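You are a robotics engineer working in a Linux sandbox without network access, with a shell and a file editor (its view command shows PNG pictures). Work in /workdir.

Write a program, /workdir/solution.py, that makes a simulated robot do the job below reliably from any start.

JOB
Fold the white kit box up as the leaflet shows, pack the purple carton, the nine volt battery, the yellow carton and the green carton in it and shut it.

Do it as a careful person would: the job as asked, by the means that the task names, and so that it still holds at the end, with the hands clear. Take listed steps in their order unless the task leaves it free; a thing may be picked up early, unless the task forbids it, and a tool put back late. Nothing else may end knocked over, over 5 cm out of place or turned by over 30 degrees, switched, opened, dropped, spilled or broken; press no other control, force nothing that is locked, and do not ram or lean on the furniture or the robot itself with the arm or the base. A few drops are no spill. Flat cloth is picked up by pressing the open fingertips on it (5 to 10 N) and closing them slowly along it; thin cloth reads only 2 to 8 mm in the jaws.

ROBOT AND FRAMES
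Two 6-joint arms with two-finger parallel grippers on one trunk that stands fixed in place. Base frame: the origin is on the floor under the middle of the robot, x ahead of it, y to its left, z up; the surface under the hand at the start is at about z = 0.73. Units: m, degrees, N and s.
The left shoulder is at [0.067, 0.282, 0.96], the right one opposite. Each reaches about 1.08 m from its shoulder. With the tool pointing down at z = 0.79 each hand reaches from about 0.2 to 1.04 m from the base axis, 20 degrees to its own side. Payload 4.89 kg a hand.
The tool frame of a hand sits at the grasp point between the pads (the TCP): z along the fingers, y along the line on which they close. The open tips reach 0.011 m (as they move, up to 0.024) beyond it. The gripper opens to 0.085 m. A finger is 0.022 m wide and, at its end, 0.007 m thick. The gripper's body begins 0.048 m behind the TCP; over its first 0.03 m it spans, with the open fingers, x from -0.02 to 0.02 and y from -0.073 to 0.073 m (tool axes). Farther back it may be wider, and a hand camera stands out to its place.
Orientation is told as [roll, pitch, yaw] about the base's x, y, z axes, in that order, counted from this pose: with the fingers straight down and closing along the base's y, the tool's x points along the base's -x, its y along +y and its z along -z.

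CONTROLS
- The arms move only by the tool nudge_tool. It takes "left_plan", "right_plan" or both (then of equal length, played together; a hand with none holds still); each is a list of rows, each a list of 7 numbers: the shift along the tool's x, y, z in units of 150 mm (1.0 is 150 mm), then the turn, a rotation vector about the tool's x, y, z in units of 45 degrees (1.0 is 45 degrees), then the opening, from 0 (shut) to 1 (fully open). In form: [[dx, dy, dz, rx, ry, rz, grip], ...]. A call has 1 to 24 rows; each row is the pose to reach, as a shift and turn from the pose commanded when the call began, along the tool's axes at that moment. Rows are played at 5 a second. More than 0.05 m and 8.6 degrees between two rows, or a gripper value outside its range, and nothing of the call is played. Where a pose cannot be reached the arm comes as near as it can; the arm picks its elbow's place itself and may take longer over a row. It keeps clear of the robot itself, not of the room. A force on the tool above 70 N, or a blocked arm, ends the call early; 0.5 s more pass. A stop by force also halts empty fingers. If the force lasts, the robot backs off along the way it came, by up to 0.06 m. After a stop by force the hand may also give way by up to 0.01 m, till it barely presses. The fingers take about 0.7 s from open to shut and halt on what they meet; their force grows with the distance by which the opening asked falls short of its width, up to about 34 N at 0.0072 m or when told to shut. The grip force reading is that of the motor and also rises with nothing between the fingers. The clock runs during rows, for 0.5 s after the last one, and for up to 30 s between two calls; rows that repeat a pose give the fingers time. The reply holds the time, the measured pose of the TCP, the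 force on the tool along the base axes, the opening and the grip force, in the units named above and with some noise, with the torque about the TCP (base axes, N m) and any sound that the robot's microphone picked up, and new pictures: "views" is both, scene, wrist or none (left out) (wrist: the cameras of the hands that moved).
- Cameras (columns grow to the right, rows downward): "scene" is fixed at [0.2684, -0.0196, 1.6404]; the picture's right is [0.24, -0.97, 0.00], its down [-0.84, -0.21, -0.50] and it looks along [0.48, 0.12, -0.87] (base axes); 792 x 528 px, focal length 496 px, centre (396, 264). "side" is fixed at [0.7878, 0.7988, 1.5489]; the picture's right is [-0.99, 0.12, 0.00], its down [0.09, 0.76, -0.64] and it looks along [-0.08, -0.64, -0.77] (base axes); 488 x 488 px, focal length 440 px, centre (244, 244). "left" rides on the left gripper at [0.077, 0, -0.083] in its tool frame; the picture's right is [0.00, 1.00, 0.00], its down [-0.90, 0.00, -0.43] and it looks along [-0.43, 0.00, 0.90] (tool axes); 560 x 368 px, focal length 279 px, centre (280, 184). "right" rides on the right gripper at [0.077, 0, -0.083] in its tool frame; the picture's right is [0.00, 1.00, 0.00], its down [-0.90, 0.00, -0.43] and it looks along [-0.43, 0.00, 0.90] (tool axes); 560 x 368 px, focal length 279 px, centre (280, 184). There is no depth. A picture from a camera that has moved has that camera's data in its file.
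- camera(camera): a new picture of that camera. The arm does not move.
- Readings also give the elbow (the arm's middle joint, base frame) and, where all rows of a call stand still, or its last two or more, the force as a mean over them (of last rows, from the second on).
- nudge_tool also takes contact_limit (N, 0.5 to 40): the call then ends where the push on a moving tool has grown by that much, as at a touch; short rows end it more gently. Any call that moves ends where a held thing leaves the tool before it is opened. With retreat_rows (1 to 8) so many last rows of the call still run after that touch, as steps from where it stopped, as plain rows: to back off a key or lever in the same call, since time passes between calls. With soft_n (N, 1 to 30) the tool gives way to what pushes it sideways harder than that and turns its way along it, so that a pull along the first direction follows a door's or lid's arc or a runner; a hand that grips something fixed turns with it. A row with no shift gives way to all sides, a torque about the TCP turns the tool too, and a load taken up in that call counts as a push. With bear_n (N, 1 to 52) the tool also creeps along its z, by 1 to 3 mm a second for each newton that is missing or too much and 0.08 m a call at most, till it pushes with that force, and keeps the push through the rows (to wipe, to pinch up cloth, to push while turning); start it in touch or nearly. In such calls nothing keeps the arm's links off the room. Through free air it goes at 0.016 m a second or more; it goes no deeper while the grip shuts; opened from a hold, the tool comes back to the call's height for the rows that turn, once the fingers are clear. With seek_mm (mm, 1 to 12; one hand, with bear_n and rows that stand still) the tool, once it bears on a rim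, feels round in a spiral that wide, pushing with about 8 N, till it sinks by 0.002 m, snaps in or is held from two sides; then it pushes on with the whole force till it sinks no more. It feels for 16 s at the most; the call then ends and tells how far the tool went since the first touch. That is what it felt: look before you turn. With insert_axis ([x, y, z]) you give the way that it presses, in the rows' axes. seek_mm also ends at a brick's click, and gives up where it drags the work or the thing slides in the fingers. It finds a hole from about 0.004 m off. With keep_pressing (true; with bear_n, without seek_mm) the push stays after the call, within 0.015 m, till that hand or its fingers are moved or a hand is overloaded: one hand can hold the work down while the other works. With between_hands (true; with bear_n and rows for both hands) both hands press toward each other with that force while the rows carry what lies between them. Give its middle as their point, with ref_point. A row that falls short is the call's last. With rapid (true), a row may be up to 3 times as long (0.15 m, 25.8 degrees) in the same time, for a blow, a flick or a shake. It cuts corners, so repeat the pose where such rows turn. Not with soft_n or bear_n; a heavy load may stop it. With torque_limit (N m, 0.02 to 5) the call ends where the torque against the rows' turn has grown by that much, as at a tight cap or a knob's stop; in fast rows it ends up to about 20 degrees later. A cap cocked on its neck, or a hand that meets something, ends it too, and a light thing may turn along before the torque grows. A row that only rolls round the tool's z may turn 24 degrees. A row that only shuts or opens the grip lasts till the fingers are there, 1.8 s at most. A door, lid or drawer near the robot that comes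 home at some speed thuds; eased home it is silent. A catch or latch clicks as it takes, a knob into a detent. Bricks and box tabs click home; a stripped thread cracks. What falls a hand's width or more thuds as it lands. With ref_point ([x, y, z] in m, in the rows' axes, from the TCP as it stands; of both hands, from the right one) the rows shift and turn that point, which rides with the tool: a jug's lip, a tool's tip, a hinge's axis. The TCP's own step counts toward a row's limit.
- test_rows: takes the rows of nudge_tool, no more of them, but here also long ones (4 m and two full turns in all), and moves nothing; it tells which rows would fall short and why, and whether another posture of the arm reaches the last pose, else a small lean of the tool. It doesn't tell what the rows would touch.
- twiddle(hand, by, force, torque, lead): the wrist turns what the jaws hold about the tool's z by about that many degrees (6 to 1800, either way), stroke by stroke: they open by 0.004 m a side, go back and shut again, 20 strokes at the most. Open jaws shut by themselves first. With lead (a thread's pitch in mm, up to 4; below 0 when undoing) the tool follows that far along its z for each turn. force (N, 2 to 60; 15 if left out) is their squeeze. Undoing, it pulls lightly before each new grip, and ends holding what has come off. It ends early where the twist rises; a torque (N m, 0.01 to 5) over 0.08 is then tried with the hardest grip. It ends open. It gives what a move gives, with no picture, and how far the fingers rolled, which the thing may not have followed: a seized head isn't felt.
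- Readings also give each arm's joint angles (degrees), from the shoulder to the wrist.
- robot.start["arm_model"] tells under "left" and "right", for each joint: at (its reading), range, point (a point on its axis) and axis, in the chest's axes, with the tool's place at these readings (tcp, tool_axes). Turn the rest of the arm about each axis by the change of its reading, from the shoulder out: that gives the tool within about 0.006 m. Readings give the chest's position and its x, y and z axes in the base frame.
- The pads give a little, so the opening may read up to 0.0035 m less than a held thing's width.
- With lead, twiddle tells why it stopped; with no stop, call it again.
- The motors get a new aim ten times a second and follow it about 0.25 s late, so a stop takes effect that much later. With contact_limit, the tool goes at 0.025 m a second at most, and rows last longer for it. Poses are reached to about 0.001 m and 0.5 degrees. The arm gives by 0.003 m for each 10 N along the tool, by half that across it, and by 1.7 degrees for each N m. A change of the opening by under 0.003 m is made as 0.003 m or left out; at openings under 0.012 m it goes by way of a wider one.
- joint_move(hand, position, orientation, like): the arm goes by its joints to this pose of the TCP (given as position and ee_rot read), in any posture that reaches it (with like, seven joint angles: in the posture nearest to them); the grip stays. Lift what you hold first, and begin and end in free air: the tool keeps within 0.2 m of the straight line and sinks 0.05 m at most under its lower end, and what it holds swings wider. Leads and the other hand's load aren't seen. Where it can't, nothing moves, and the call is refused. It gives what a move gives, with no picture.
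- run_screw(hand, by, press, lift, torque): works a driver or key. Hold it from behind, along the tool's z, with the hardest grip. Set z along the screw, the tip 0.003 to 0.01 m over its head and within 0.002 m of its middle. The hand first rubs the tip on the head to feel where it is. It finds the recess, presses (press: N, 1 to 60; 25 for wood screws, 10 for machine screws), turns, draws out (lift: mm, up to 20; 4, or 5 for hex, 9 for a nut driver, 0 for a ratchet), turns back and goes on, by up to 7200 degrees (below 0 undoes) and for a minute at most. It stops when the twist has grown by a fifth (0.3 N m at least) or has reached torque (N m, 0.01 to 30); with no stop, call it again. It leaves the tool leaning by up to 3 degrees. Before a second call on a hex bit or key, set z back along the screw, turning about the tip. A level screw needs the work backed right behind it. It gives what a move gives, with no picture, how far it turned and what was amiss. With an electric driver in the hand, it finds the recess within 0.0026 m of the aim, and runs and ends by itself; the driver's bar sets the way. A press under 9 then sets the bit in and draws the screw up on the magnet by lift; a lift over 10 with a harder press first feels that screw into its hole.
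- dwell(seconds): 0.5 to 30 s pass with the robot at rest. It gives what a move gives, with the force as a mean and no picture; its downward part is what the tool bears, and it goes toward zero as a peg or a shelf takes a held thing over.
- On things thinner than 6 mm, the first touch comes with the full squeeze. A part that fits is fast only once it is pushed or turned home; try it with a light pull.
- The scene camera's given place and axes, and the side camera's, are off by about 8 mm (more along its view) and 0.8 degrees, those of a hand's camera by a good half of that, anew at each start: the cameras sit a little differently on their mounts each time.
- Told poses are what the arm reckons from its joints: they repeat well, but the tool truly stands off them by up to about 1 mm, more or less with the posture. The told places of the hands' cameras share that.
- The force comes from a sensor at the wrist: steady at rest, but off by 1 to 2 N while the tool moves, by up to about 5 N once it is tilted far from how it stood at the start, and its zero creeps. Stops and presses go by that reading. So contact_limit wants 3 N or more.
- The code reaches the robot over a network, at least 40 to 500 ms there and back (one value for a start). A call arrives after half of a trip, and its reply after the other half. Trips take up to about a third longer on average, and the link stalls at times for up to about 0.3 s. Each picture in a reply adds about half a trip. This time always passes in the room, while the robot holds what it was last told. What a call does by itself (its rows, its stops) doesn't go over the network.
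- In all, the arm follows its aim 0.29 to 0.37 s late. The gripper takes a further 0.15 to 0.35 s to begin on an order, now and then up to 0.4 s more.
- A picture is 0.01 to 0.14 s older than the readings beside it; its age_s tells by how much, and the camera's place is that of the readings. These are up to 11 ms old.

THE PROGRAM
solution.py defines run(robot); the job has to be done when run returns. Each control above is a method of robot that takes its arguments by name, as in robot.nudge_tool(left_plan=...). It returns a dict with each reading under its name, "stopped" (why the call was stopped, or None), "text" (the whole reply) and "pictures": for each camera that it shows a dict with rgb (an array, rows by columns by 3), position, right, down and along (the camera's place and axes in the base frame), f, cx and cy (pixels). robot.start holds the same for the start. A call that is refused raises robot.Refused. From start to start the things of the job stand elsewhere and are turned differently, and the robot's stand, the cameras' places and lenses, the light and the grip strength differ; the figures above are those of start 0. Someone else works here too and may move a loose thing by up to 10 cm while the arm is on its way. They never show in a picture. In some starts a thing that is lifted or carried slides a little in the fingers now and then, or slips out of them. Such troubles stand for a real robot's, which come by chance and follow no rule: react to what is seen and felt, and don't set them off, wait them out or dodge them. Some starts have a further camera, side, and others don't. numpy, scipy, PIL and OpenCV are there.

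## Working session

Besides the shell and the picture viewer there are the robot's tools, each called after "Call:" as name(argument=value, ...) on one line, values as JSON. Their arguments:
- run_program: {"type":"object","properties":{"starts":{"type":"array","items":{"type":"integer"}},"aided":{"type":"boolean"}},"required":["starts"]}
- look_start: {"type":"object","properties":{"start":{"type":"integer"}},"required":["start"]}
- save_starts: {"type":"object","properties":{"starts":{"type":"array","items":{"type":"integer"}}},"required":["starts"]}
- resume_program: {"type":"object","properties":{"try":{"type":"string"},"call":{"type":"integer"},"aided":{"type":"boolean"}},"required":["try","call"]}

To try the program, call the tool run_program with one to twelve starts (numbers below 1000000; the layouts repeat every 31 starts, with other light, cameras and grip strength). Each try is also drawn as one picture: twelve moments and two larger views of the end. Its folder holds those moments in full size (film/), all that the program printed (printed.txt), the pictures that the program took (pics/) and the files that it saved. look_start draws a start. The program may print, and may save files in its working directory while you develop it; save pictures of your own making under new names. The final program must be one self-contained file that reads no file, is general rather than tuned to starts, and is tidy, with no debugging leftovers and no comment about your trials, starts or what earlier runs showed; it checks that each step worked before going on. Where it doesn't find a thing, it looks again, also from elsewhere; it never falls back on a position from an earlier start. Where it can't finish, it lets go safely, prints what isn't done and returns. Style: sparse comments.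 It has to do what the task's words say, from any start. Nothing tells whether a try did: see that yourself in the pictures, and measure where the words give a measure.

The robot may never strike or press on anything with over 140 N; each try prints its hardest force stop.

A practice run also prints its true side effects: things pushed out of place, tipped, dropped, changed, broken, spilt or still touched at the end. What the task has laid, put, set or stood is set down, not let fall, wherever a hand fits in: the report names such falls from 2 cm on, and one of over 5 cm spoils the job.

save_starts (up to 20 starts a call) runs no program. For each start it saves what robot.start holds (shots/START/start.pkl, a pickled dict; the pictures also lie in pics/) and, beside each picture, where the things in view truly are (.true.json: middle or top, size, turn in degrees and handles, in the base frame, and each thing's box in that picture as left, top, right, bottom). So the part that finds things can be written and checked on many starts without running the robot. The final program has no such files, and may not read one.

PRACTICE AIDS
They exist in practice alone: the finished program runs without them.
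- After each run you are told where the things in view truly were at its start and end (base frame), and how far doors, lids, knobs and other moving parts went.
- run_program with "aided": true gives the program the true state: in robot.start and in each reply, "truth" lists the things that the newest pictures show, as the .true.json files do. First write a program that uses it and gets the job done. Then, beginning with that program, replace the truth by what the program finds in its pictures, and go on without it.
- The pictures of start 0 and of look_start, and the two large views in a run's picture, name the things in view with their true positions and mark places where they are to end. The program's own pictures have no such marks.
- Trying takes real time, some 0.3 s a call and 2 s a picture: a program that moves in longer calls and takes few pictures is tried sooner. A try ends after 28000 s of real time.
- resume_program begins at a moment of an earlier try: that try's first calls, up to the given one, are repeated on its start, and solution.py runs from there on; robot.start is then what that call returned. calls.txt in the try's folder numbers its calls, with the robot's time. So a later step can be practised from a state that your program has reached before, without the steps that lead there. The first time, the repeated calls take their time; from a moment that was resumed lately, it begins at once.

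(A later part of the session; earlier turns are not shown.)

Call:
run_program(starts=[64,325,357,389,421,456,488,520,552,585,617,649], aided=true)

```text
start 64: the program ran to its end; ended at 1244 s after 508 calls; force stops 0; side effects: none; picture: runs/059_start64/film.png
truly, at the start (base frame, m): white kit box middle [0.821, -0.085, 0.731], turned 33.0 degrees; purple carton middle [0.74, 0.268, 0.738], turned -138.0 degrees; white kit box inside top [0.82, -0.083, 0.733], turned 33.0 degrees; nine volt battery middle [0.871, 0.352, 0.739], turned -73.0 degrees; yellow carton middle [1.057, -0.31, 0.74], turned 31.0 degrees; green carton middle [0.715, -0.322, 0.739], turned 124.0 degrees; white kit box lid flap middle [0.655, 0.168, 0.731], turned to 0.0 degrees (shut 90.0, open 0.0); white kit box left side middle [0.728, -0.145, 0.731], turned to 0.0 degrees (shut 90.0, open 0.0); white kit box left back ear middle [0.671, -0.057, 0.731], turned to 0.0 degrees (shut 90.0, open 0.0); white kit box right lid wing middle [0.79, 0.146, 0.731], turned to 0.0 degrees (shut 90.0, open 0.0); white kit box left front ear middle [0.787, -0.235, 0.731], turned to -0.0 degrees (shut 90.0, open 0.0); white kit box lid middle [0.708, 0.088, 0.731], turned to -0.0 degrees (shut 90.0, open 0.0); white kit box left lid wing middle [0.622, 0.035, 0.731], turned to 0.0 degrees (shut 90.0, open 0.0); white kit box back wall middle [0.763, 0.004, 0.731], turned to -0.0 degrees (shut 90.0, open 0.0); white kit box right back ear middle [0.855, 0.064, 0.731], turned to 0.0 degrees (shut 90.0, open 0.0); white kit box front wall middle [0.879, -0.173, 0.731], turned to -0.0 degrees (shut 90.0, open 0.0)
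truly, at the end (base frame, m): white kit box middle [0.729, -0.062, 0.731], turned 0.0 degrees; purple carton middle [0.692, -0.037, 0.741], turned -180.0 degrees; white kit box inside top [0.729, -0.06, 0.733], turned 0.0 degrees; nine volt battery middle [0.692, -0.096, 0.742], turned 0.0 degrees; yellow carton middle [0.765, -0.093, 0.743], turned 0.0 degrees; green carton middle [0.765, -0.035, 0.742], turned 180.0 degrees; white kit box wall top middle [0.729, -0.14, 0.779], turned to 93.0 degrees (shut 90.0, open 0.0); white kit box left front ear middle [0.671, -0.14, 0.756], turned to 89.6 degrees (shut 90.0, open 0.0); white kit box front wall middle [0.729, -0.144, 0.756], turned to 89.4 degrees (shut 90.0, open 0.0); white kit box inner wall middle [0.729, -0.137, 0.756], turned to 86.1 degrees (shut 90.0, open 0.0); white kit box lid flap middle [0.729, -0.132, 0.753], turned to 85.6 degrees (shut 90.0, open 0.0); white kit box right front ear middle [0.786, -0.14, 0.756], turned to 89.6 degrees (shut 90.0, open 0.0); white kit box left side middle [0.642, -0.062, 0.756], turned to 89.8 degrees (shut 90.0, open 0.0); white kit box lid middle [0.729, -0.055, 0.776], turned to 94.2 degrees (shut 90.0, open 0.0); white kit box left lid wing middle [0.648, -0.058, 0.758], turned to 95.5 degrees (shut 90.0, open 0.0); white kit box right side middle [0.815, -0.062, 0.756], turned to 89.7 degrees (shut 90.0, open 0.0)
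truly, parts that move: white kit box lid flap turns from 90 (shut) to 0 (open) degrees: 0 at the start, 0 to 103 on the way, 85.6 at the end; white kit box left side turns from 90 (shut) to 0 (open) degrees: 0 at the start, 0 to 157.8 on the way, 89.8 at the end; white kit box left back ear turns from 90 (shut) to 0 (open) degrees: 0 at the start, -69 to 163.7 on the way, 95.7 at the end; white kit box right lid wing turns from 90 (shut) to 0 (open) degrees: 0 at the start, 0 to 167.5 on the way, 99.7 at the end; white kit box left front ear turns from 90 (shut) to 0 (open) degrees: -0 at the start, -69 to 152.8 on the way, 89.6 at the end; white kit box lid turns from 90 (shut) to 0 (open) degrees: -0 at the start, -0.7 to 94.2 on the way, 94.2 at the end; white kit box left lid wing turns from 90 (shut) to 0 (open) degrees: 0 at the start, -0.2 to 160.5 on the way, 95.5 at the end; white kit box back wall turns from 90 (shut) to 0 (open) degrees: -0 at the start, -2 to 91.3 on the way, 88.3 at the end
ended at step 20 True

start 325: the program ran to its end; ended at 1102 s after 443 calls; force stops 0; side effects: none; picture: runs/059_start325/film.png
truly, at the start (base frame, m): white kit box middle [0.777, -0.089, 0.731], turned 19.0 degrees; purple carton middle [0.922, 0.31, 0.738], turned -52.0 degrees; white kit box inside top [0.777, -0.088, 0.733], turned 19.0 degrees; nine volt battery middle [0.7, 0.391, 0.739], turned -169.0 degrees; yellow carton middle [0.801, -0.373, 0.74], turned -78.0 degrees; green carton middle [0.921, -0.365, 0.739], turned -25.0 degrees; white kit box left front ear middle [0.708, -0.227, 0.731], turned to -0.0 degrees (shut 90.0, open 0.0); white kit box inner wall middle [0.829, -0.241, 0.731], turned to -0.0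 degrees (shut 90.0, open 0.0); white kit box wall top middle [0.82, -0.215, 0.731], turned to -0.0 degrees (shut 90.0, open 0.0); white kit box left side middle [0.672, -0.125, 0.731], turned to 0.0 degrees (shut 90.0, open 0.0); white kit box front wall middle [0.812, -0.189, 0.731], turned to -0.0 degrees (shut 90.0, open 0.0); white kit box lid flap middle [0.679, 0.197, 0.731], turned to 0.0 degrees (shut 90.0, open 0.0); white kit box left lid wing middle [0.614, 0.076, 0.731], turned to 0.0 degrees (shut 90.0, open 0.0); white kit box left back ear middle [0.639, -0.026, 0.731], turned to 0.0 degrees (shut 90.0, open 0.0); white kit box lid middle [0.71, 0.106, 0.731], turned to -0.0 degrees (shut 90.0, open 0.0); white kit box right front ear middle [0.917, -0.155, 0.731], turned to -0.0 degrees (shut 90.0, open 0.0)
truly, at the end (base frame, m): white kit box middle [0.729, -0.066, 0.731], turned 0.0 degrees; purple carton middle [0.691, -0.04, 0.741], turned 0.0 degrees; white kit box inside top [0.729, -0.064, 0.733], turned 0.0 degrees; nine volt battery middle [0.688, -0.1, 0.742], turned -180.0 degrees; yellow carton middle [0.765, -0.096, 0.743], turned 180.0 degrees; green carton middle [0.765, -0.038, 0.742], turned 1.0 degrees; white kit box wall top middle [0.729, -0.144, 0.779], turned to 93.0 degrees (shut 90.0, open 0.0); white kit box left front ear middle [0.672, -0.144, 0.756], turned to 89.6 degrees (shut 90.0, open 0.0); white kit box front wall middle [0.729, -0.147, 0.756], turned to 89.4 degrees (shut 90.0, open 0.0); white kit box inner wall middle [0.729, -0.14, 0.756], turned to 86.2 degrees (shut 90.0, open 0.0); white kit box lid flap middle [0.729, -0.136, 0.753], turned to 85.3 degrees (shut 90.0, open 0.0); white kit box right front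 ear middle [0.787, -0.144, 0.756], turned to 89.6 degrees (shut 90.0, open 0.0); white kit box left side middle [0.643, -0.066, 0.756], turned to 89.8 degrees (shut 90.0, open 0.0); white kit box lid middle [0.729, -0.059, 0.776], turned to 94.4 degrees (shut 90.0, open 0.0); white kit box left lid wing middle [0.649, -0.062, 0.758], turned to 95.4 degrees (shut 90.0, open 0.0); white kit box right lid wing middle [0.808, -0.061, 0.758], turned to 99.2 degrees (shut 90.0, open 0.0)
truly, parts that move: white kit box left front ear turns from 90 (shut) to 0 (open) degrees: -0 at the start, -69.1 to 153.5 on the way, 89.6 at the end; white kit box inner wall turns from 90 (shut) to 0 (open) degrees: -0 at the start, -0 to 126.4 on the way, 86.2 at the end; white kit box wall top turns from 90 (shut) to 0 (open) degrees: -0 at the start, -0 to 95.2 on the way, 93 at the end; white kit box left side turns from 90 (shut) to 0 (open) degrees: 0 at the start, -0.1 to 157.8 on the way, 89.8 at the end; white kit box front wall turns from 90 (shut) to 0 (open) degrees: -0 at the start, -1.2 to 90.6 on the way, 89.4 at the end; white kit box lid flap turns from 90 (shut) to 0 (open) degrees: 0 at the start, 0 to 103.4 on the way, 85.3 at the end; white kit box left lid wing turns from 90 (shut) to 0 (open) degrees: 0 at the start, -0.3 to 160.3 on the way, 95.4 at the end; white kit box left back ear turns from 90 (shut) to 0 (open) degrees: 0 at the start, -69 to 164.3 on the way, 94.2 at the end
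ended at step 20 True

start 357: the program ran to its end; ended at 1296 s after 488 calls; force stops 0; side effects: none; picture: runs/059_start357/film.png
truly, at the start (base frame, m): white kit box middle [0.774, -0.025, 0.731], turned -34.0 degrees; purple carton middle [0.664, 0.344, 0.738], turned -45.0 degrees; white kit box inside top [0.775, -0.024, 0.733], turned -34.0 degrees; nine volt battery middle [0.816, 0.318, 0.739], turned -102.0 degrees; yellow carton middle [0.668, -0.317, 0.74], turned 31.0 degrees; green carton middle [0.788, -0.27, 0.739], turned 153.0 degrees; white kit box inner wall middle [0.684, -0.158, 0.731], turned to 0.0 degrees (shut 90.0, open 0.0); white kit box left lid wing middle [0.807, 0.204, 0.731], turned to 0.0 degrees (shut 90.0, open 0.0); white kit box wall top middle [0.699, -0.136, 0.731], turned to -0.0 degrees (shut 90.0, open 0.0); white kit box right front ear middle [0.805, -0.176, 0.731], turned to -0.0 degrees (shut 90.0, open 0.0); white kit box front wall middle [0.715, -0.113, 0.731], turned to -0.0 degrees (shut 90.0, open 0.0); white kit box left back ear middle [0.741, 0.123, 0.731], turned to 0.0 degrees (shut 90.0, open 0.0); white kit box lid middle [0.889, 0.146, 0.731], turned to 0.0 degrees (shut 90.0, open 0.0); white kit box left front ear middle [0.622, -0.053, 0.731], turned to -0.0 degrees (shut 90.0, open 0.0); white kit box lid flap middle [0.942, 0.225, 0.731], turned to 0.0 degrees (shut 90.0, open 0.0); white kit box left side middle [0.682, 0.036, 0.731], turned to 0.0 degrees (shut 90.0, open 0.0)
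truly, at the end (base frame, m): white kit box middle [0.679, -0.083, 0.731], turned 0.0 degrees; purple carton middle [0.638, -0.059, 0.741], turned 0.0 degrees; white kit box inside top [0.679, -0.081, 0.733], turned 0.0 degrees; nine volt battery middle [0.637, -0.118, 0.742], turned 0.0 degrees; green carton middle [0.715, -0.057, 0.742], turned 180.0 degrees; white kit box wall top middle [0.679, -0.162, 0.779], turned to 92.9 degrees (shut 90.0, open 0.0); white kit box left front ear middle [0.622, -0.161, 0.755], turned to 89.6 degrees (shut 90.0, open 0.0); white kit box front wall middle [0.679, -0.165, 0.756], turned to 89.4 degrees (shut 90.0, open 0.0); white kit box inner wall middle [0.679, -0.158, 0.756], turned to 86.2 degrees (shut 90.0, open 0.0); white kit box lid flap middle [0.679, -0.154, 0.753], turned to 85.4 degrees (shut 90.0, open 0.0); white kit box left side middle [0.593, -0.083, 0.756], turned to 90.1 degrees (shut 90.0, open 0.0); white kit box lid middle [0.679, -0.077, 0.776], turned to 94.4 degrees (shut 90.0, open 0.0); white kit box left lid wing middle [0.599, -0.079, 0.758], turned to 95.3 degrees (shut 90.0, open 0.0); white kit box right lid wing middle [0.758, -0.079, 0.758], turned to 100.3 degrees (shut 90.0, open 0.0); white kit box right side middle [0.766, -0.083, 0.756], turned to 89.8 degrees (shut 90.0, open 0.0); white kit box left back ear middle [0.62, -0.007, 0.755], turned to 94.3 degrees (shut 90.0, open 0.0)
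truly, parts that move: white kit box inner wall turns from 90 (shut) to 0 (open) degrees: 0 at the start, 0 to 125.9 on the way, 86.2 at the end; white kit box left lid wing turns from 90 (shut) to 0 (open) degrees: 0 at the start, 0 to 160 on the way, 95.3 at the end; white kit box wall top turns from 90 (shut) to 0 (open) degrees: -0 at the start, -0 to 95.2 on the way, 92.9 at the end; white kit box right front ear turns from 90 (shut) to 0 (open) degrees: -0 at the start, -70.9 to 150.5 on the way, 89.6 at the end; white kit box front wall turns from 90 (shut) to 0 (open) degrees: -0 at the start, -1.3 to 90.6 on the way, 89.4 at the end; white kit box left back ear turns from 90 (shut) to 0 (open) degrees: 0 at the start, -71.4 to 163.5 on the way, 94.3 at the end; white kit box lid turns from 90 (shut) to 0 (open) degrees: 0 at the start, -0.4 to 94.4 on the way, 94.4 at the end; white kit box left front ear turns from 90 (shut) to 0 (open) degrees: -0 at the start, -71.5 to 153.1 on the way, 89.6 at the end
ended at step 20 True

start 389: the program ran to its end; ended at 1020 s after 448 calls; force stops 0; side effects: none; picture: runs/059_start389/film.png
truly, at the start (base frame, m): white kit box middle [0.751, -0.052, 0.731], turned 1.0 degrees; purple carton middle [0.714, 0.401, 0.738], turned 54.0 degrees; white kit box inside top [0.751, -0.05, 0.733], turned 1.0 degrees; nine volt battery middle [0.808, 0.37, 0.739], turned -48.0 degrees; yellow carton middle [0.79, -0.356, 0.74], turned -171.0 degrees; green carton middle [0.676, -0.321, 0.739], turned -65.0 degrees; white kit box left lid wing middle [0.647, 0.156, 0.731], turned to 0.0 degrees (shut 90.0, open 0.0); white kit box left front ear middle [0.642, -0.161, 0.731], turned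 to -0.0 degrees (shut 90.0, open 0.0); white kit box lid flap middle [0.746, 0.25, 0.731], turned to 0.0 degrees (shut 90.0, open 0.0); white kit box lid middle [0.748, 0.154, 0.731], turned to 0.0 degrees (shut 90.0, open 0.0); white kit box left side middle [0.64, -0.054, 0.731], turned to -0.0 degrees (shut 90.0, open 0.0); white kit box wall top middle [0.753, -0.185, 0.731], turned to -0.0 degrees (shut 90.0, open 0.0); white kit box inner wall middle [0.753, -0.212, 0.731], turned to 0.0 degrees (shut 90.0, open 0.0); white kit box front wall middle [0.753, -0.158, 0.731], turned to -0.0 degrees (shut 90.0, open 0.0); white kit box left back ear middle [0.639, 0.052, 0.731], turned to 0.0 degrees (shut 90.0, open 0.0); white kit box back wall middle [0.749, 0.054, 0.731], turned to -0.0 degrees (shut 90.0, open 0.0)
truly, at the end (base frame, m): white kit box middle [0.727, -0.061, 0.731], turned 0.0 degrees; purple carton middle [0.686, -0.036, 0.741], turned 0.0 degrees; white kit box inside top [0.727, -0.059, 0.733], turned 0.0 degrees; nine volt battery middle [0.69, -0.096, 0.742], turned 0.0 degrees; yellow carton middle [0.762, -0.091, 0.743], turned -180.0 degrees; green carton middle [0.763, -0.033, 0.742], turned 0.0 degrees; white kit box wall top middle [0.727, -0.14, 0.779], turned to 93.0 degrees (shut 90.0, open 0.0); white kit box left front ear middle [0.67, -0.139, 0.755], turned to 89.6 degrees (shut 90.0, open 0.0); white kit box front wall middle [0.727, -0.143, 0.756], turned to 89.4 degrees (shut 90.0, open 0.0); white kit box inner wall middle [0.727, -0.136, 0.756], turned to 86.1 degrees (shut 90.0, open 0.0); white kit box lid flap middle [0.727, -0.131, 0.753], turned to 85.4 degrees (shut 90.0, open 0.0); white kit box right front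 ear middle [0.784, -0.14, 0.756], turned to 89.6 degrees (shut 90.0, open 0.0); white kit box left side middle [0.641, -0.061, 0.756], turned to 90.1 degrees (shut 90.0, open 0.0); white kit box lid middle [0.727, -0.054, 0.776], turned to 94.4 degrees (shut 90.0, open 0.0); white kit box left lid wing middle [0.647, -0.057, 0.758], turned to 95.1 degrees (shut 90.0, open 0.0); white kit box right lid wing middle [0.806, -0.057, 0.758], turned to 99.3 degrees (shut 90.0, open 0.0)
truly, parts that move: white kit box left lid wing turns from 90 (shut) to 0 (open) degrees: 0 at the start, 0 to 160 on the way, 95.1 at the end; white kit box left front ear turns from 90 (shut) to 0 (open) degrees: -0 at the start, -69.2 to 154.1 on the way, 89.6 at the end; white kit box lid flap turns from 90 (shut) to 0 (open) degrees: 0 at the start, 0 to 104.1 on the way, 85.4 at the end; white kit box lid turns from 90 (shut) to 0 (open) degrees: 0 at the start, -0.5 to 94.4 on the way, 94.4 at the end; white kit box left side turns from 90 (shut) to 0 (open) degrees: -0 at the start, -0 to 157.9 on the way, 90.1 at the end; white kit box wall top turns from 90 (shut) to 0 (open) degrees: -0 at the start, -0 to 95.2 on the way, 93 at the end; white kit box inner wall turns from 90 (shut) to 0 (open) degrees: 0 at the start, 0 to 126.9 on the way, 86.1 at the end; white kit box front wall turns from 90 (shut) to 0 (open) degrees: -0 at the start, -1.1 to 90.6 on the way, 89.4 at the end
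ended at step 20 True

start 421: the program ran to its end; ended at 998 s after 421 calls; force stops 0; side effects: none; picture: runs/059_start421/film.png
truly, at the start (base frame, m): white kit box middle [0.785, -0.08, 0.731], turned 15.0 degrees; purple carton middle [0.918, 0.284, 0.738], turned -165.0 degrees; white kit box inside top [0.784, -0.078, 0.733], turned 15.0 degrees; nine volt battery middle [0.761, 0.371, 0.739], turned -164.0 degrees; yellow carton middle [0.756, -0.351, 0.74], turned -29.0 degrees; green carton middle [0.87, -0.364, 0.739], turned 28.0 degrees; white kit box left front ear middle [0.706, -0.212, 0.731], turned to -0.0 degrees (shut 90.0, open 0.0); white kit box left side middle [0.678, -0.109, 0.731], turned to 0.0 degrees (shut 90.0, open 0.0); white kit box inner wall middle [0.826, -0.235, 0.731], turned to 0.0 degrees (shut 90.0, open 0.0); white kit box wall top middle [0.819, -0.209, 0.731], turned to -0.0 degrees (shut 90.0, open 0.0); white kit box front wall middle [0.812, -0.182, 0.731], turned to -0.0 degrees (shut 90.0, open 0.0); white kit box left lid wing middle [0.634, 0.096, 0.731], turned to 0.0 degrees (shut 90.0, open 0.0); white kit box lid flap middle [0.707, 0.212, 0.731], turned to 0.0 degrees (shut 90.0, open 0.0); white kit box left back ear middle [0.651, -0.007, 0.731], turned to 0.0 degrees (shut 90.0, open 0.0); white kit box lid middle [0.732, 0.119, 0.731], turned to -0.0 degrees (shut 90.0, open 0.0); white kit box right front ear middle [0.919, -0.155, 0.731], turned to -0.0 degrees (shut 90.0, open 0.0)
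truly, at the end (base frame, m): white kit box middle [0.728, -0.066, 0.731], turned 0.0 degrees; purple carton middle [0.691, -0.04, 0.741], turned 180.0 degrees; white kit box inside top [0.728, -0.065, 0.733], turned 0.0 degrees; nine volt battery middle [0.684, -0.099, 0.742], turned 180.0 degrees; yellow carton middle [0.764, -0.097, 0.743], turned 0.0 degrees; green carton middle [0.763, -0.04, 0.742], turned 0.0 degrees; white kit box wall top middle [0.728, -0.145, 0.779], turned to 92.9 degrees (shut 90.0, open 0.0); white kit box left front ear middle [0.671, -0.145, 0.756], turned to 89.6 degrees (shut 90.0, open 0.0); white kit box front wall middle [0.728, -0.148, 0.756], turned to 89.4 degrees (shut 90.0, open 0.0); white kit box inner wall middle [0.728, -0.141, 0.756], turned to 86.3 degrees (shut 90.0, open 0.0); white kit box lid flap middle [0.728, -0.137, 0.753], turned to 85.3 degrees (shut 90.0, open 0.0); white kit box right front ear middle [0.785, -0.145, 0.756], turned to 89.6 degrees (shut 90.0, open 0.0); white kit box left side middle [0.641, -0.066, 0.756], turned to 89.9 degrees (shut 90.0, open 0.0); white kit box lid middle [0.728, -0.06, 0.776], turned to 94.4 degrees (shut 90.0, open 0.0); white kit box left lid wing middle [0.648, -0.062, 0.758], turned to 95.8 degrees (shut 90.0, open 0.0); white kit box right lid wing middle [0.807, -0.062, 0.758], turned to 99.4 degrees (shut 90.0, open 0.0)
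truly, parts that move: white kit box left front ear turns from 90 (shut) to 0 (open) degrees: -0 at the start, -71.4 to 151.7 on the way, 89.6 at the end; white kit box left side turns from 90 (shut) to 0 (open) degrees: 0 at the start, 0 to 158.6 on the way, 89.9 at the end; white kit box inner wall turns from 90 (shut) to 0 (open) degrees: 0 at the start, 0 to 124.2 on the way, 86.3 at the end; white kit box wall top turns from 90 (shut) to 0 (open) degrees: -0 at the start, -0 to 95.1 on the way, 92.9 at the end; white kit box front wall turns from 90 (shut) to 0 (open) degrees: -0 at the start, -0.8 to 90.6 on the way, 89.4 at the end; white kit box left lid wing turns from 90 (shut) to 0 (open) degrees: 0 at the start, 0 to 161.1 on the way, 95.8 at the end; white kit box lid flap turns from 90 (shut) to 0 (open) degrees: 0 at the start, 0 to 103.8 on the way, 85.3 at the end; white kit box left back ear turns from 90 (shut) to 0 (open) degrees: 0 at the start, -71.4 to 163 on the way, 94 at the end
ended at step 20 True

start 456: the program ran to its end; ended at 800 s after 321 calls; force stops 0; side effects: none; picture: runs/059_start456/film.png
truly, at the start (base frame, m): white kit box middle [0.812, 0.038, 0.731], turned 26.0 degrees; purple carton middle [0.668, 0.443, 0.738], turned 59.0 degrees; white kit box inside top [0.811, 0.039, 0.733], turned 26.0 degrees; nine volt battery middle [0.885, 0.419, 0.739], turned 13.0 degrees; yellow carton middle [0.639, -0.1, 0.74], turned -72.0 degrees; green carton middle [0.728, -0.234, 0.739], turned -25.0 degrees; white kit box lid flap middle [0.678, 0.308, 0.731], turned to 0.0 degrees (shut 90.0, open 0.0); white kit box left lid wing middle [0.629, 0.18, 0.731], turned to 0.0 degrees (shut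 90.0, open 0.0); white kit box lid middle [0.72, 0.222, 0.731], turned to 0.0 degrees (shut 90.0, open 0.0); white kit box left side middle [0.713, -0.012, 0.731], turned to 0.0 degrees (shut 90.0, open 0.0); white kit box left front ear middle [0.761, -0.108, 0.731], turned to -0.0 degrees (shut 90.0, open 0.0); white kit box right lid wing middle [0.809, 0.27, 0.731], turned to 0.0 degrees (shut 90.0, open 0.0); white kit box left back ear middle [0.666, 0.083, 0.731], turned to 0.0 degrees (shut 90.0, open 0.0); white kit box back wall middle [0.765, 0.132, 0.731], turned to -0.0 degrees (shut 90.0, open 0.0)
truly, at the end (base frame, m): white kit box middle [0.655, 0.006, 0.731], turned -1.0 degrees; purple carton middle [0.668, 0.443, 0.738], turned 59.0 degrees; white kit box inside top [0.655, 0.008, 0.733], turned -1.0 degrees; nine volt battery middle [0.885, 0.419, 0.739], turned 13.0 degrees; yellow carton middle [0.829, -0.228, 0.74], turned -70.0 degrees; green carton middle [0.728, -0.234, 0.739], turned -25.0 degrees; white kit box wall top middle [0.654, -0.072, 0.779], turned to 93.2 degrees (shut 90.0, open 0.0); white kit box front wall middle [0.654, -0.075, 0.756], turned to 89.4 degrees (shut 90.0, open 0.0); white kit box inner wall middle [0.654, -0.068, 0.755], turned to 85.9 degrees (shut 90.0, open 0.0); white kit box left front ear middle [0.596, -0.071, 0.756], turned to 89.6 degrees (shut 90.0, open 0.0); white kit box right front ear middle [0.711, -0.073, 0.756], turned to 89.6 degrees (shut 90.0, open 0.0); white kit box left side middle [0.568, 0.008, 0.756], turned to 89.8 degrees (shut 90.0, open 0.0); white kit box left lid wing middle [0.577, 0.173, 0.83], turned to 95.3 degrees (shut 90.0, open 0.0); white kit box right side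 middle [0.741, 0.005, 0.756], turned to 89.8 degrees (shut 90.0, open 0.0); white kit box left back ear middle [0.596, 0.082, 0.756], turned to 97.3 degrees (shut 90.0, open 0.0); white kit box lid flap middle [0.658, 0.238, 0.884], turned to 50.0 degrees (shut 90.0, open 0.0)
truly, parts that move: white kit box lid flap turns from 90 (shut) to 0 (open) degrees: 0 at the start, 0 to 94.6 on the way, 50 at the end; white kit box left lid wing turns from 90 (shut) to 0 (open) degrees: 0 at the start, 0 to 160.2 on the way, 95.3 at the end; white kit box lid turns from 90 (shut) to 0 (open) degrees: 0 at the start, 0 to 0.1 on the way, 0 at the end; white kit box left side turns from 90 (shut) to 0 (open) degrees: 0 at the start, 0 to 158.4 on the way, 89.8 at the end; white kit box left front ear turns from 90 (shut) to 0 (open) degrees: -0 at the start, -70.8 to 152.8 on the way, 89.6 at the end; white kit box right lid wing turns from 90 (shut) to 0 (open) degrees: 0 at the start, 0 to 166.6 on the way, 99.2 at the end; white kit box left back ear turns from 90 (shut) to 0 (open) degrees: 0 at the start, -70.8 to 163.8 on the way, 97.3 at the end; white kit box back wall turns from 90 (shut) to 0 (open) degrees: -0 at the start, -1.7 to 91.3 on the way, 41.7 at the end
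ended at step 13 False

start 488: the program ran to its end; ended at 1243 s after 509 calls; force stops 0; side effects: none; picture: runs/059_start488/film.png
truly, at the start (base frame, m): white kit box middle [0.772, 0.057, 0.731], turned 0.0 degrees; purple carton middle [0.715, 0.422, 0.738], turned -27.0 degrees; white kit box inside top [0.772, 0.059, 0.733], turned 0.0 degrees; nine volt battery middle [0.986, 0.319, 0.739], turned -118.0 degrees; yellow carton middle [0.701, -0.217, 0.74], turned -119.0 degrees; green carton middle [0.864, -0.237, 0.739], turned 20.0 degrees; white kit box left front ear middle [0.662, -0.05, 0.731], turned to -0.0 degrees (shut 90.0, open 0.0); white kit box inner wall middle [0.772, -0.103, 0.731], turned to 0.0 degrees (shut 90.0, open 0.0); white kit box wall top middle [0.772, -0.076, 0.731], turned to -0.0 degrees (shut 90.0, open 0.0); white kit box left lid wing middle [0.672, 0.267, 0.731], turned to 0.0 degrees (shut 90.0, open 0.0); white kit box front wall middle [0.772, -0.049, 0.731], turned to -0.0 degrees (shut 90.0, open 0.0); white kit box left back ear middle [0.662, 0.163, 0.731], turned to 0.0 degrees (shut 90.0, open 0.0); white kit box lid middle [0.772, 0.264, 0.731], turned to 0.0 degrees (shut 90.0, open 0.0); white kit box lid flap middle [0.773, 0.36, 0.731], turned to 0.0 degrees (shut 90.0, open 0.0); white kit box back wall middle [0.772, 0.163, 0.731], turned to -0.0 degrees (shut 90.0, open 0.0); white kit box left side middle [0.662, 0.057, 0.731], turned to 0.0 degrees (shut 90.0, open 0.0)
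truly, at the end (base frame, m): white kit box middle [0.729, -0.046, 0.731], turned 0.0 degrees; purple carton middle [0.691, -0.021, 0.741], turned -1.0 degrees; white kit box inside top [0.729, -0.044, 0.733], turned 0.0 degrees; nine volt battery middle [0.689, -0.08, 0.742], turned 179.0 degrees; yellow carton middle [0.765, -0.077, 0.743], turned 180.0 degrees; green carton middle [0.766, -0.019, 0.742], turned -1.0 degrees; white kit box wall top middle [0.729, -0.124, 0.779], turned to 92.9 degrees (shut 90.0, open 0.0); white kit box left front ear middle [0.672, -0.124, 0.756], turned to 89.6 degrees (shut 90.0, open 0.0); white kit box front wall middle [0.729, -0.128, 0.756], turned to 89.4 degrees (shut 90.0, open 0.0); white kit box inner wall middle [0.729, -0.121, 0.756], turned to 86.3 degrees (shut 90.0, open 0.0); white kit box lid flap middle [0.729, -0.116, 0.753], turned to 85.4 degrees (shut 90.0, open 0.0); white kit box right front ear middle [0.786, -0.125, 0.756], turned to 89.6 degrees (shut 90.0, open 0.0); white kit box left side middle [0.643, -0.045, 0.756], turned to 89.8 degrees (shut 90.0, open 0.0); white kit box lid middle [0.729, -0.039, 0.776], turned to 94.3 degrees (shut 90.0, open 0.0); white kit box left lid wing middle [0.649, -0.041, 0.758], turned to 95.7 degrees (shut 90.0, open 0.0); white kit box right lid wing middle [0.809, -0.042, 0.758], turned to 98.9 degrees (shut 90.0, open 0.0)
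truly, parts that move: white kit box left front ear turns from 90 (shut) to 0 (open) degrees: -0 at the start, -69.5 to 152.9 on the way, 89.6 at the end; white kit box inner wall turns from 90 (shut) to 0 (open) degrees: 0 at the start, 0 to 127.1 on the way, 86.3 at the end; white kit box wall top turns from 90 (shut) to 0 (open) degrees: -0 at the start, -0 to 95.2 on the way, 92.9 at the end; white kit box left lid wing turns from 90 (shut) to 0 (open) degrees: 0 at the start, 0 to 160.8 on the way, 95.7 at the end; white kit box front wall turns from 90 (shut) to 0 (open) degrees: -0 at the start, -1.2 to 90.6 on the way, 89.4 at the end; white kit box left back ear turns from 90 (shut) to 0 (open) degrees: 0 at the start, -69.4 to 165.2 on the way, 94.7 at the end; white kit box lid turns from 90 (shut) to 0 (open) degrees: 0 at the start, -0.4 to 94.3 on the way, 94.3 at the end; white kit box lid flap turns from 90 (shut) to 0 (open) degrees: 0 at the start, 0 to 104 on the way, 85.4 at the end
ended at step 20 True

start 520: the program ran to its end; ended at 1166 s after 463 calls; force stops 0; side effects: none; picture: runs/059_start520/film.png
truly, at the start (base frame, m): white kit box middle [0.822, -0.165, 0.731], turned -4.0 degrees; purple carton middle [0.788, 0.318, 0.738], turned 161.0 degrees; white kit box inside top [0.822, -0.163, 0.733], turned -4.0 degrees; nine volt battery middle [0.845, 0.246, 0.739], turned -162.0 degrees; yellow carton middle [0.65, -0.34, 0.74], turned 161.0 degrees; green carton middle [0.912, -0.423, 0.739], turned -163.0 degrees; white kit box left lid wing middle [0.736, 0.051, 0.731], turned to 0.0 degrees (shut 90.0, open 0.0); white kit box left front ear middle [0.704, -0.264, 0.731], turned to -0.0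 degrees (shut 90.0, open 0.0); white kit box lid flap middle [0.843, 0.137, 0.731], turned to 0.0 degrees (shut 90.0, open 0.0); white kit box left back ear middle [0.719, -0.052, 0.731], turned to 0.0 degrees (shut 90.0, open 0.0); white kit box left side middle [0.711, -0.157, 0.731], turned to 0.0 degrees (shut 90.0, open 0.0); white kit box lid middle [0.836, 0.041, 0.731], turned to 0.0 degrees (shut 90.0, open 0.0); white kit box inner wall middle [0.81, -0.325, 0.731], turned to 0.0 degrees (shut 90.0, open 0.0); white kit box wall top middle [0.812, -0.298, 0.731], turned to -0.0 degrees (shut 90.0, open 0.0); white kit box front wall middle [0.814, -0.27, 0.731], turned to -0.0 degrees (shut 90.0, open 0.0); white kit box back wall middle [0.829, -0.059, 0.731], turned to -0.0 degrees (shut 90.0, open 0.0)
truly, at the end (base frame, m): white kit box middle [0.686, -0.064, 0.731], turned -1.0 degrees; purple carton middle [0.648, -0.038, 0.741], turned 179.0 degrees; white kit box inside top [0.686, -0.062, 0.733], turned -1.0 degrees; nine volt battery middle [0.643, -0.097, 0.742], turned 179.0 degrees; yellow carton middle [0.721, -0.094, 0.743], turned 179.0 degrees; green carton middle [0.72, -0.037, 0.742], turned 180.0 degrees; white kit box wall top middle [0.685, -0.142, 0.779], turned to 92.9 degrees (shut 90.0, open 0.0); white kit box left front ear middle [0.627, -0.142, 0.756], turned to 89.6 degrees (shut 90.0, open 0.0); white kit box front wall middle [0.684, -0.146, 0.756], turned to 89.4 degrees (shut 90.0, open 0.0); white kit box inner wall middle [0.685, -0.139, 0.756], turned to 86.3 degrees (shut 90.0, open 0.0); white kit box lid flap middle [0.685, -0.134, 0.753], turned to 85.7 degrees (shut 90.0, open 0.0); white kit box right front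 ear middle [0.742, -0.143, 0.756], turned to 89.6 degrees (shut 90.0, open 0.0); white kit box left side middle [0.599, -0.063, 0.756], turned to 89.9 degrees (shut 90.0, open 0.0); white kit box left lid wing middle [0.605, -0.059, 0.758], turned to 95.6 degrees (shut 90.0, open 0.0); white kit box lid middle [0.686, -0.057, 0.776], turned to 94.2 degrees (shut 90.0, open 0.0); white kit box right lid wing middle [0.764, -0.061, 0.758], turned to 99.8 degrees (shut 90.0, open 0.0)
truly, parts that move: white kit box left lid wing turns from 90 (shut) to 0 (open) degrees: 0 at the start, 0 to 160.6 on the way, 95.6 at the end; white kit box left front ear turns from 90 (shut) to 0 (open) degrees: -0 at the start, -69.7 to 146.1 on the way, 89.6 at the end; white kit box lid flap turns from 90 (shut) to 0 (open) degrees: 0 at the start, 0 to 102.1 on the way, 85.7 at the end; white kit box left back ear turns from 90 (shut) to 0 (open) degrees: 0 at the start, -69.7 to 164.4 on the way, 96.1 at the end; white kit box left side turns from 90 (shut) to 0 (open) degrees: 0 at the start, 0 to 158 on the way, 89.9 at the end; white kit box lid turns from 90 (shut) to 0 (open) degrees: 0 at the start, -0.7 to 94.2 on the way, 94.2 at the end; white kit box inner wall turns from 90 (shut) to 0 (open) degrees: 0 at the start, 0 to 124.6 on the way, 86.3 at the end; white kit box wall top turns from 90 (shut) to 0 (open) degrees: -0 at the start, -0 to 95.2 on the way, 92.9 at the end
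ended at step 20 True

start 552: the program ran to its end; ended at 1266 s after 470 calls; force stops 0; side effects: none; picture: runs/059_start552/film.png
truly, at the start (base frame, m): white kit box middle [0.77, -0.043, 0.731], turned -6.0 degrees; purple carton middle [0.993, 0.296, 0.738], turned 8.0 degrees; white kit box inside top [0.77, -0.041, 0.733], turned -6.0 degrees; nine volt battery middle [0.906, 0.336, 0.739], turned 6.0 degrees; yellow carton middle [0.767, -0.407, 0.74], turned -97.0 degrees; green carton middle [0.925, -0.377, 0.739], turned -76.0 degrees; white kit box inner wall middle [0.753, -0.202, 0.731], turned to 0.0 degrees (shut 90.0, open 0.0); white kit box left lid wing middle [0.692, 0.176, 0.731], turned to 0.0 degrees (shut 90.0, open 0.0); white kit box wall top middle [0.756, -0.175, 0.731], turned to -0.0 degrees (shut 90.0, open 0.0); white kit box front wall middle [0.758, -0.148, 0.731], turned to -0.0 degrees (shut 90.0, open 0.0); white kit box left front ear middle [0.648, -0.138, 0.731], turned to -0.0 degrees (shut 90.0, open 0.0); white kit box left back ear middle [0.671, 0.074, 0.731], turned to 0.0 degrees (shut 90.0, open 0.0); white kit box lid flap middle [0.802, 0.258, 0.731], turned to 0.0 degrees (shut 90.0, open 0.0); white kit box right front ear middle [0.868, -0.161, 0.731], turned to -0.0 degrees (shut 90.0, open 0.0); white kit box lid middle [0.791, 0.163, 0.731], turned to 0.0 degrees (shut 90.0, open 0.0); white kit box back wall middle [0.781, 0.063, 0.731], turned to -0.0 degrees (shut 90.0, open 0.0)
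truly, at the end (base frame, m): white kit box middle [0.681, -0.064, 0.731], turned 0.0 degrees; purple carton middle [0.643, -0.039, 0.741], turned 1.0 degrees; white kit box inside top [0.681, -0.062, 0.733], turned 0.0 degrees; nine volt battery middle [0.645, -0.098, 0.742], turned 0.0 degrees; yellow carton middle [0.716, -0.094, 0.743], turned -179.0 degrees; green carton middle [0.716, -0.036, 0.742], turned 180.0 degrees; white kit box wall top middle [0.682, -0.142, 0.779], turned to 92.9 degrees (shut 90.0, open 0.0); white kit box left front ear middle [0.624, -0.143, 0.756], turned to 89.6 degrees (shut 90.0, open 0.0); white kit box front wall middle [0.682, -0.146, 0.756], turned to 89.4 degrees (shut 90.0, open 0.0); white kit box inner wall middle [0.682, -0.139, 0.756], turned to 86.2 degrees (shut 90.0, open 0.0); white kit box lid flap middle [0.682, -0.134, 0.753], turned to 85.4 degrees (shut 90.0, open 0.0); white kit box right front ear middle [0.739, -0.142, 0.756], turned to 89.6 degrees (shut 90.0, open 0.0); white kit box left side middle [0.595, -0.064, 0.756], turned to 89.8 degrees (shut 90.0, open 0.0); white kit box lid middle [0.681, -0.057, 0.776], turned to 94.4 degrees (shut 90.0, open 0.0); white kit box left lid wing middle [0.601, -0.06, 0.758], turned to 95.6 degrees (shut 90.0, open 0.0); white kit box right lid wing middle [0.761, -0.059, 0.758], turned to 99.0 degrees (shut 90.0, open 0.0)
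truly, parts that move: white kit box inner wall turns from 90 (shut) to 0 (open) degrees: 0 at the start, 0 to 125.8 on the way, 86.2 at the end; white kit box left lid wing turns from 90 (shut) to 0 (open) degrees: 0 at the start, 0 to 160.4 on the way, 95.6 at the end; white kit box wall top turns from 90 (shut) to 0 (open) degrees: -0 at the start, -0 to 95.2 on the way, 92.9 at the end; white kit box front wall turns from 90 (shut) to 0 (open) degrees: -0 at the start, -1.3 to 90.6 on the way, 89.4 at the end; white kit box left front ear turns from 90 (shut) to 0 (open) degrees: -0 at the start, -70.3 to 152 on the way, 89.6 at the end; white kit box left back ear turns from 90 (shut) to 0 (open) degrees: 0 at the start, -70.2 to 164 on the way, 94.1 at the end; white kit box lid flap turns from 90 (shut) to 0 (open) degrees: 0 at the start, 0 to 104.4 on the way, 85.4 at the end; white kit box right front ear turns from 90 (shut) to 0 (open) degrees: -0 at the start, -71.3 to 151.9 on the way, 89.6 at the end
ended at step 20 True

start 585: the program ran to its end; ended at 1027 s after 456 calls; force stops 0; side effects: none; picture: runs/059_start585/film.png
truly, at the start (base frame, m): white kit box middle [0.715, 0.001, 0.731], turned 1.0 degrees; purple carton middle [0.746, 0.389, 0.738], turned -17.0 degrees; white kit box inside top [0.715, 0.003, 0.733], turned 1.0 degrees; nine volt battery middle [0.886, 0.259, 0.739], turned -178.0 degrees; yellow carton middle [0.976, -0.226, 0.74], turned -3.0 degrees; green carton middle [0.792, -0.255, 0.739], turned -25.0 degrees; white kit box left lid wing middle [0.609, 0.208, 0.731], turned to 0.0 degrees (shut 90.0, open 0.0); white kit box lid flap middle [0.707, 0.303, 0.731], turned to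 0.0 degrees (shut 90.0, open 0.0); white kit box lid middle [0.71, 0.207, 0.731], turned to 0.0 degrees (shut 90.0, open 0.0); white kit box left back ear middle [0.602, 0.103, 0.731], turned to 0.0 degrees (shut 90.0, open 0.0); white kit box back wall middle [0.712, 0.107, 0.731], turned to -0.0 degrees (shut 90.0, open 0.0); white kit box left front ear middle [0.607, -0.109, 0.731], turned to -0.0 degrees (shut 90.0, open 0.0); white kit box right lid wing middle [0.81, 0.213, 0.731], turned to 0.0 degrees (shut 90.0, open 0.0); white kit box inner wall middle [0.719, -0.159, 0.731], turned to 0.0 degrees (shut 90.0, open 0.0); white kit box wall top middle [0.718, -0.132, 0.731], turned to -0.0 degrees (shut 90.0, open 0.0); white kit box front wall middle [0.717, -0.105, 0.731], turned to -0.0 degrees (shut 90.0, open 0.0)
truly, at the end (base frame, m): white kit box middle [0.678, -0.029, 0.731], turned -1.0 degrees; purple carton middle [0.64, -0.003, 0.741], turned -1.0 degrees; white kit box inside top [0.678, -0.027, 0.733], turned -1.0 degrees; nine volt battery middle [0.637, -0.063, 0.742], turned 180.0 degrees; green carton middle [0.715, -0.002, 0.742], turned -1.0 degrees; white kit box wall top middle [0.677, -0.107, 0.779], turned to 93.0 degrees (shut 90.0, open 0.0); white kit box left front ear middle [0.62, -0.106, 0.756], turned to 89.6 degrees (shut 90.0, open 0.0); white kit box front wall middle [0.677, -0.11, 0.756], turned to 89.4 degrees (shut 90.0, open 0.0); white kit box inner wall middle [0.677, -0.103, 0.756], turned to 86.2 degrees (shut 90.0, open 0.0); white kit box lid flap middle [0.677, -0.099, 0.753], turned to 85.2 degrees (shut 90.0, open 0.0); white kit box right front ear middle [0.735, -0.108, 0.756], turned to 89.6 degrees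 (shut 90.0, open 0.0); white kit box left side middle [0.592, -0.028, 0.756], turned to 89.8 degrees (shut 90.0, open 0.0); white kit box lid middle [0.678, -0.022, 0.776], turned to 94.5 degrees (shut 90.0, open 0.0); white kit box left lid wing middle [0.598, -0.023, 0.758], turned to 95.7 degrees (shut 90.0, open 0.0); white kit box right lid wing middle [0.757, -0.025, 0.758], turned to 100.0 degrees (shut 90.0, open 0.0); white kit box right side middle [0.765, -0.029, 0.756], turned to 89.8 degrees (shut 90.0, open 0.0)
truly, parts that move: white kit box left lid wing turns from 90 (shut) to 0 (open) degrees: 0 at the start, 0 to 161.1 on the way, 95.7 at the end; white kit box lid flap turns from 90 (shut) to 0 (open) degrees: 0 at the start, 0 to 103.2 on the way, 85.2 at the end; white kit box lid turns from 90 (shut) to 0 (open) degrees: 0 at the start, -0.3 to 94.5 on the way, 94.5 at the end; white kit box left back ear turns from 90 (shut) to 0 (open) degrees: 0 at the start, -73.4 to 162.6 on the way, 93.2 at the end; white kit box back wall turns from 90 (shut) to 0 (open) degrees: -0 at the start, -1.8 to 91.3 on the way, 88 at the end; white kit box left front ear turns from 90 (shut) to 0 (open) degrees: -0 at the start, -73.4 to 149.6 on the way, 89.6 at the end; white kit box right lid wing turns from 90 (shut) to 0 (open) degrees: 0 at the start, 0 to 168.1 on the way, 100 at the end; white kit box inner wall turns from 90 (shut) to 0 (open) degrees: 0 at the start, 0 to 124.4 on the way, 86.2 at the end
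ended at step 20 True

start 617: the program ran to its end; ended at 1072 s after 466 calls; force stops 0; side effects: none; picture: runs/059_start617/film.png
truly, at the start (base frame, m): white kit box middle [0.783, 0.025, 0.731], turned -6.0 degrees; purple carton middle [0.749, 0.498, 0.738], turned 160.0 degrees; white kit box inside top [0.783, 0.026, 0.733], turned -6.0 degrees; nine volt battery middle [0.627, 0.241, 0.739], turned -136.0 degrees; yellow carton middle [0.676, -0.279, 0.74], turned 22.0 degrees; green carton middle [0.932, -0.218, 0.739], turned 167.0 degrees; white kit box left lid wing middle [0.704, 0.243, 0.731], turned to 0.0 degrees (shut 90.0, open 0.0); white kit box inner wall middle [0.767, -0.135, 0.731], turned to 0.0 degrees (shut 90.0, open 0.0); white kit box wall top middle [0.77, -0.108, 0.731], turned to -0.0 degrees (shut 90.0, open 0.0); white kit box front wall middle [0.772, -0.081, 0.731], turned to -0.0 degrees (shut 90.0, open 0.0); white kit box lid flap middle [0.813, 0.325, 0.731], turned to 0.0 degrees (shut 90.0, open 0.0); white kit box left front ear middle [0.662, -0.071, 0.731], turned to -0.0 degrees (shut 90.0, open 0.0); white kit box left back ear middle [0.683, 0.14, 0.731], turned to 0.0 degrees (shut 90.0, open 0.0); white kit box lid middle [0.803, 0.23, 0.731], turned to 0.0 degrees (shut 90.0, open 0.0); white kit box right front ear middle [0.882, -0.093, 0.731], turned to -0.0 degrees (shut 90.0, open 0.0); white kit box back wall middle [0.793, 0.13, 0.731], turned to -0.0 degrees (shut 90.0, open 0.0)
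truly, at the end (base frame, m): white kit box middle [0.681, -0.062, 0.731], turned 0.0 degrees; purple carton middle [0.644, -0.036, 0.741], turned 180.0 degrees; white kit box inside top [0.681, -0.061, 0.733], turned 0.0 degrees; nine volt battery middle [0.64, -0.096, 0.742], turned 180.0 degrees; yellow carton middle [0.718, -0.093, 0.743], turned 0.0 degrees; green carton middle [0.717, -0.035, 0.742], turned 179.0 degrees; white kit box wall top middle [0.681, -0.141, 0.779], turned to 92.9 degrees (shut 90.0, open 0.0); white kit box left front ear middle [0.624, -0.14, 0.756], turned to 89.6 degrees (shut 90.0, open 0.0); white kit box front wall middle [0.681, -0.144, 0.756], turned to 89.4 degrees (shut 90.0, open 0.0); white kit box inner wall middle [0.681, -0.137, 0.756], turned to 86.3 degrees (shut 90.0, open 0.0); white kit box lid flap middle [0.681, -0.133, 0.753], turned to 85.3 degrees (shut 90.0, open 0.0); white kit box right front ear middle [0.738, -0.141, 0.756], turned to 89.6 degrees (shut 90.0, open 0.0); white kit box left side middle [0.595, -0.062, 0.756], turned to 89.8 degrees (shut 90.0, open 0.0); white kit box lid middle [0.681, -0.056, 0.776], turned to 94.4 degrees (shut 90.0, open 0.0); white kit box left lid wing middle [0.601, -0.057, 0.758], turned to 95.8 degrees (shut 90.0, open 0.0); white kit box right lid wing middle [0.76, -0.058, 0.758], turned to 99.7 degrees (shut 90.0, open 0.0)
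truly, parts that move: white kit box left lid wing turns from 90 (shut) to 0 (open) degrees: 0 at the start, 0 to 161.1 on the way, 95.8 at the end; white kit box inner wall turns from 90 (shut) to 0 (open) degrees: 0 at the start, 0 to 129.1 on the way, 86.3 at the end; white kit box wall top turns from 90 (shut) to 0 (open) degrees: -0 at the start, -0 to 95.1 on the way, 92.9 at the end; white kit box front wall turns from 90 (shut) to 0 (open) degrees: -0 at the start, -1.1 to 90.6 on the way, 89.4 at the end; white kit box lid flap turns from 90 (shut) to 0 (open) degrees: 0 at the start, 0 to 103.7 on the way, 85.3 at the end; white kit box left front ear turns from 90 (shut) to 0 (open) degrees: -0 at the start, -71.7 to 152.4 on the way, 89.6 at the end; white kit box left back ear turns from 90 (shut) to 0 (open) degrees: 0 at the start, -71.7 to 163.7 on the way, 93.7 at the end; white kit box lid turns from 90 (shut) to 0 (open) degrees: 0 at the start, -0.5 to 94.4 on the way, 94.4 at the end
ended at step 20 True

start 649: the program ran to its end; ended at 1011 s after 448 calls; force stops 0; side effects: none; picture: runs/059_start649/film.png
truly, at the start (base frame, m): white kit box middle [0.821, -0.106, 0.731], turned 3.0 degrees; purple carton middle [0.77, 0.417, 0.738], turned -41.0 degrees; white kit box inside top [0.82, -0.104, 0.733], turned 3.0 degrees; nine volt battery middle [0.619, 0.124, 0.739], turned -51.0 degrees; yellow carton middle [0.655, -0.34, 0.74], turned 175.0 degrees; green carton middle [0.925, -0.355, 0.739], turned 13.0 degrees; white kit box left lid wing middle [0.709, 0.098, 0.731], turned to 0.0 degrees (shut 90.0, open 0.0); white kit box left back ear middle [0.705, -0.007, 0.731], turned to 0.0 degrees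 (shut 90.0, open 0.0); white kit box left front ear middle [0.716, -0.219, 0.731], turned to -0.0 degrees (shut 90.0, open 0.0); white kit box lid middle [0.81, 0.1, 0.731], turned to 0.0 degrees (shut 90.0, open 0.0); white kit box lid flap middle [0.805, 0.196, 0.731], turned to 0.0 degrees (shut 90.0, open 0.0); white kit box left side middle [0.71, -0.112, 0.731], turned to 0.0 degrees (shut 90.0, open 0.0); white kit box back wall middle [0.815, 0.0, 0.731], turned to -0.0 degrees (shut 90.0, open 0.0); white kit box inner wall middle [0.829, -0.266, 0.731], turned to 0.0 degrees (shut 90.0, open 0.0); white kit box wall top middle [0.828, -0.239, 0.731], turned to -0.0 degrees (shut 90.0, open 0.0); white kit box front wall middle [0.826, -0.212, 0.731], turned to -0.0 degrees (shut 90.0, open 0.0)
truly, at the end (base frame, m): white kit box middle [0.681, -0.051, 0.731], turned 0.0 degrees; purple carton middle [0.643, -0.026, 0.741], turned 0.0 degrees; white kit box inside top [0.681, -0.049, 0.733], turned 0.0 degrees; nine volt battery middle [0.644, -0.085, 0.742], turned 0.0 degrees; yellow carton middle [0.717, -0.082, 0.743], turned 180.0 degrees; green carton middle [0.716, -0.024, 0.742], turned 0.0 degrees; white kit box wall top middle [0.681, -0.129, 0.779], turned to 93.0 degrees (shut 90.0, open 0.0); white kit box left front ear middle [0.624, -0.129, 0.756], turned to 89.6 degrees (shut 90.0, open 0.0); white kit box front wall middle [0.681, -0.132, 0.756], turned to 89.4 degrees (shut 90.0, open 0.0); white kit box inner wall middle [0.681, -0.125, 0.756], turned to 86.2 degrees (shut 90.0, open 0.0); white kit box lid flap middle [0.681, -0.121, 0.753], turned to 85.1 degrees (shut 90.0, open 0.0); white kit box right front ear middle [0.738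, -0.129, 0.756], turned to 89.6 degrees (shut 90.0, open 0.0); white kit box left side middle [0.594, -0.05, 0.756], turned to 89.8 degrees (shut 90.0, open 0.0); white kit box lid middle [0.681, -0.044, 0.776], turned to 94.6 degrees (shut 90.0, open 0.0); white kit box left lid wing middle [0.601, -0.046, 0.758], turned to 95.3 degrees (shut 90.0, open 0.0); white kit box right lid wing middle [0.76, -0.046, 0.758], turned to 98.7 degrees (shut 90.0, open 0.0)
truly, parts that move: white kit box left lid wing turns from 90 (shut) to 0 (open) degrees: 0 at the start, 0 to 160.3 on the way, 95.3 at the end; white kit box left back ear turns from 90 (shut) to 0 (open) degrees: 0 at the start, -71.9 to 163.5 on the way, 92.1 at the end; white kit box left front ear turns from 90 (shut) to 0 (open) degrees: -0 at the start, -72 to 152.5 on the way, 89.6 at the end; white kit box lid turns from 90 (shut) to 0 (open) degrees: 0 at the start, -0.3 to 94.6 on the way, 94.6 at the end; white kit box lid flap turns from 90 (shut) to 0 (open) degrees: 0 at the start, 0 to 103.6 on the way, 85.1 at the end; white kit box left side turns from 90 (shut) to 0 (open) degrees: 0 at the start, 0 to 158.7 on the way, 89.8 at the end; white kit box back wall turns from 90 (shut) to 0 (open) degrees: -0 at the start, -1.9 to 91.3 on the way, 87.8 at the end; white kit box inner wall turns from 90 (shut) to 0 (open) degrees: 0 at the start, 0 to 124.6 on the way, 86.2 at the end
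ended at step 20 True
```

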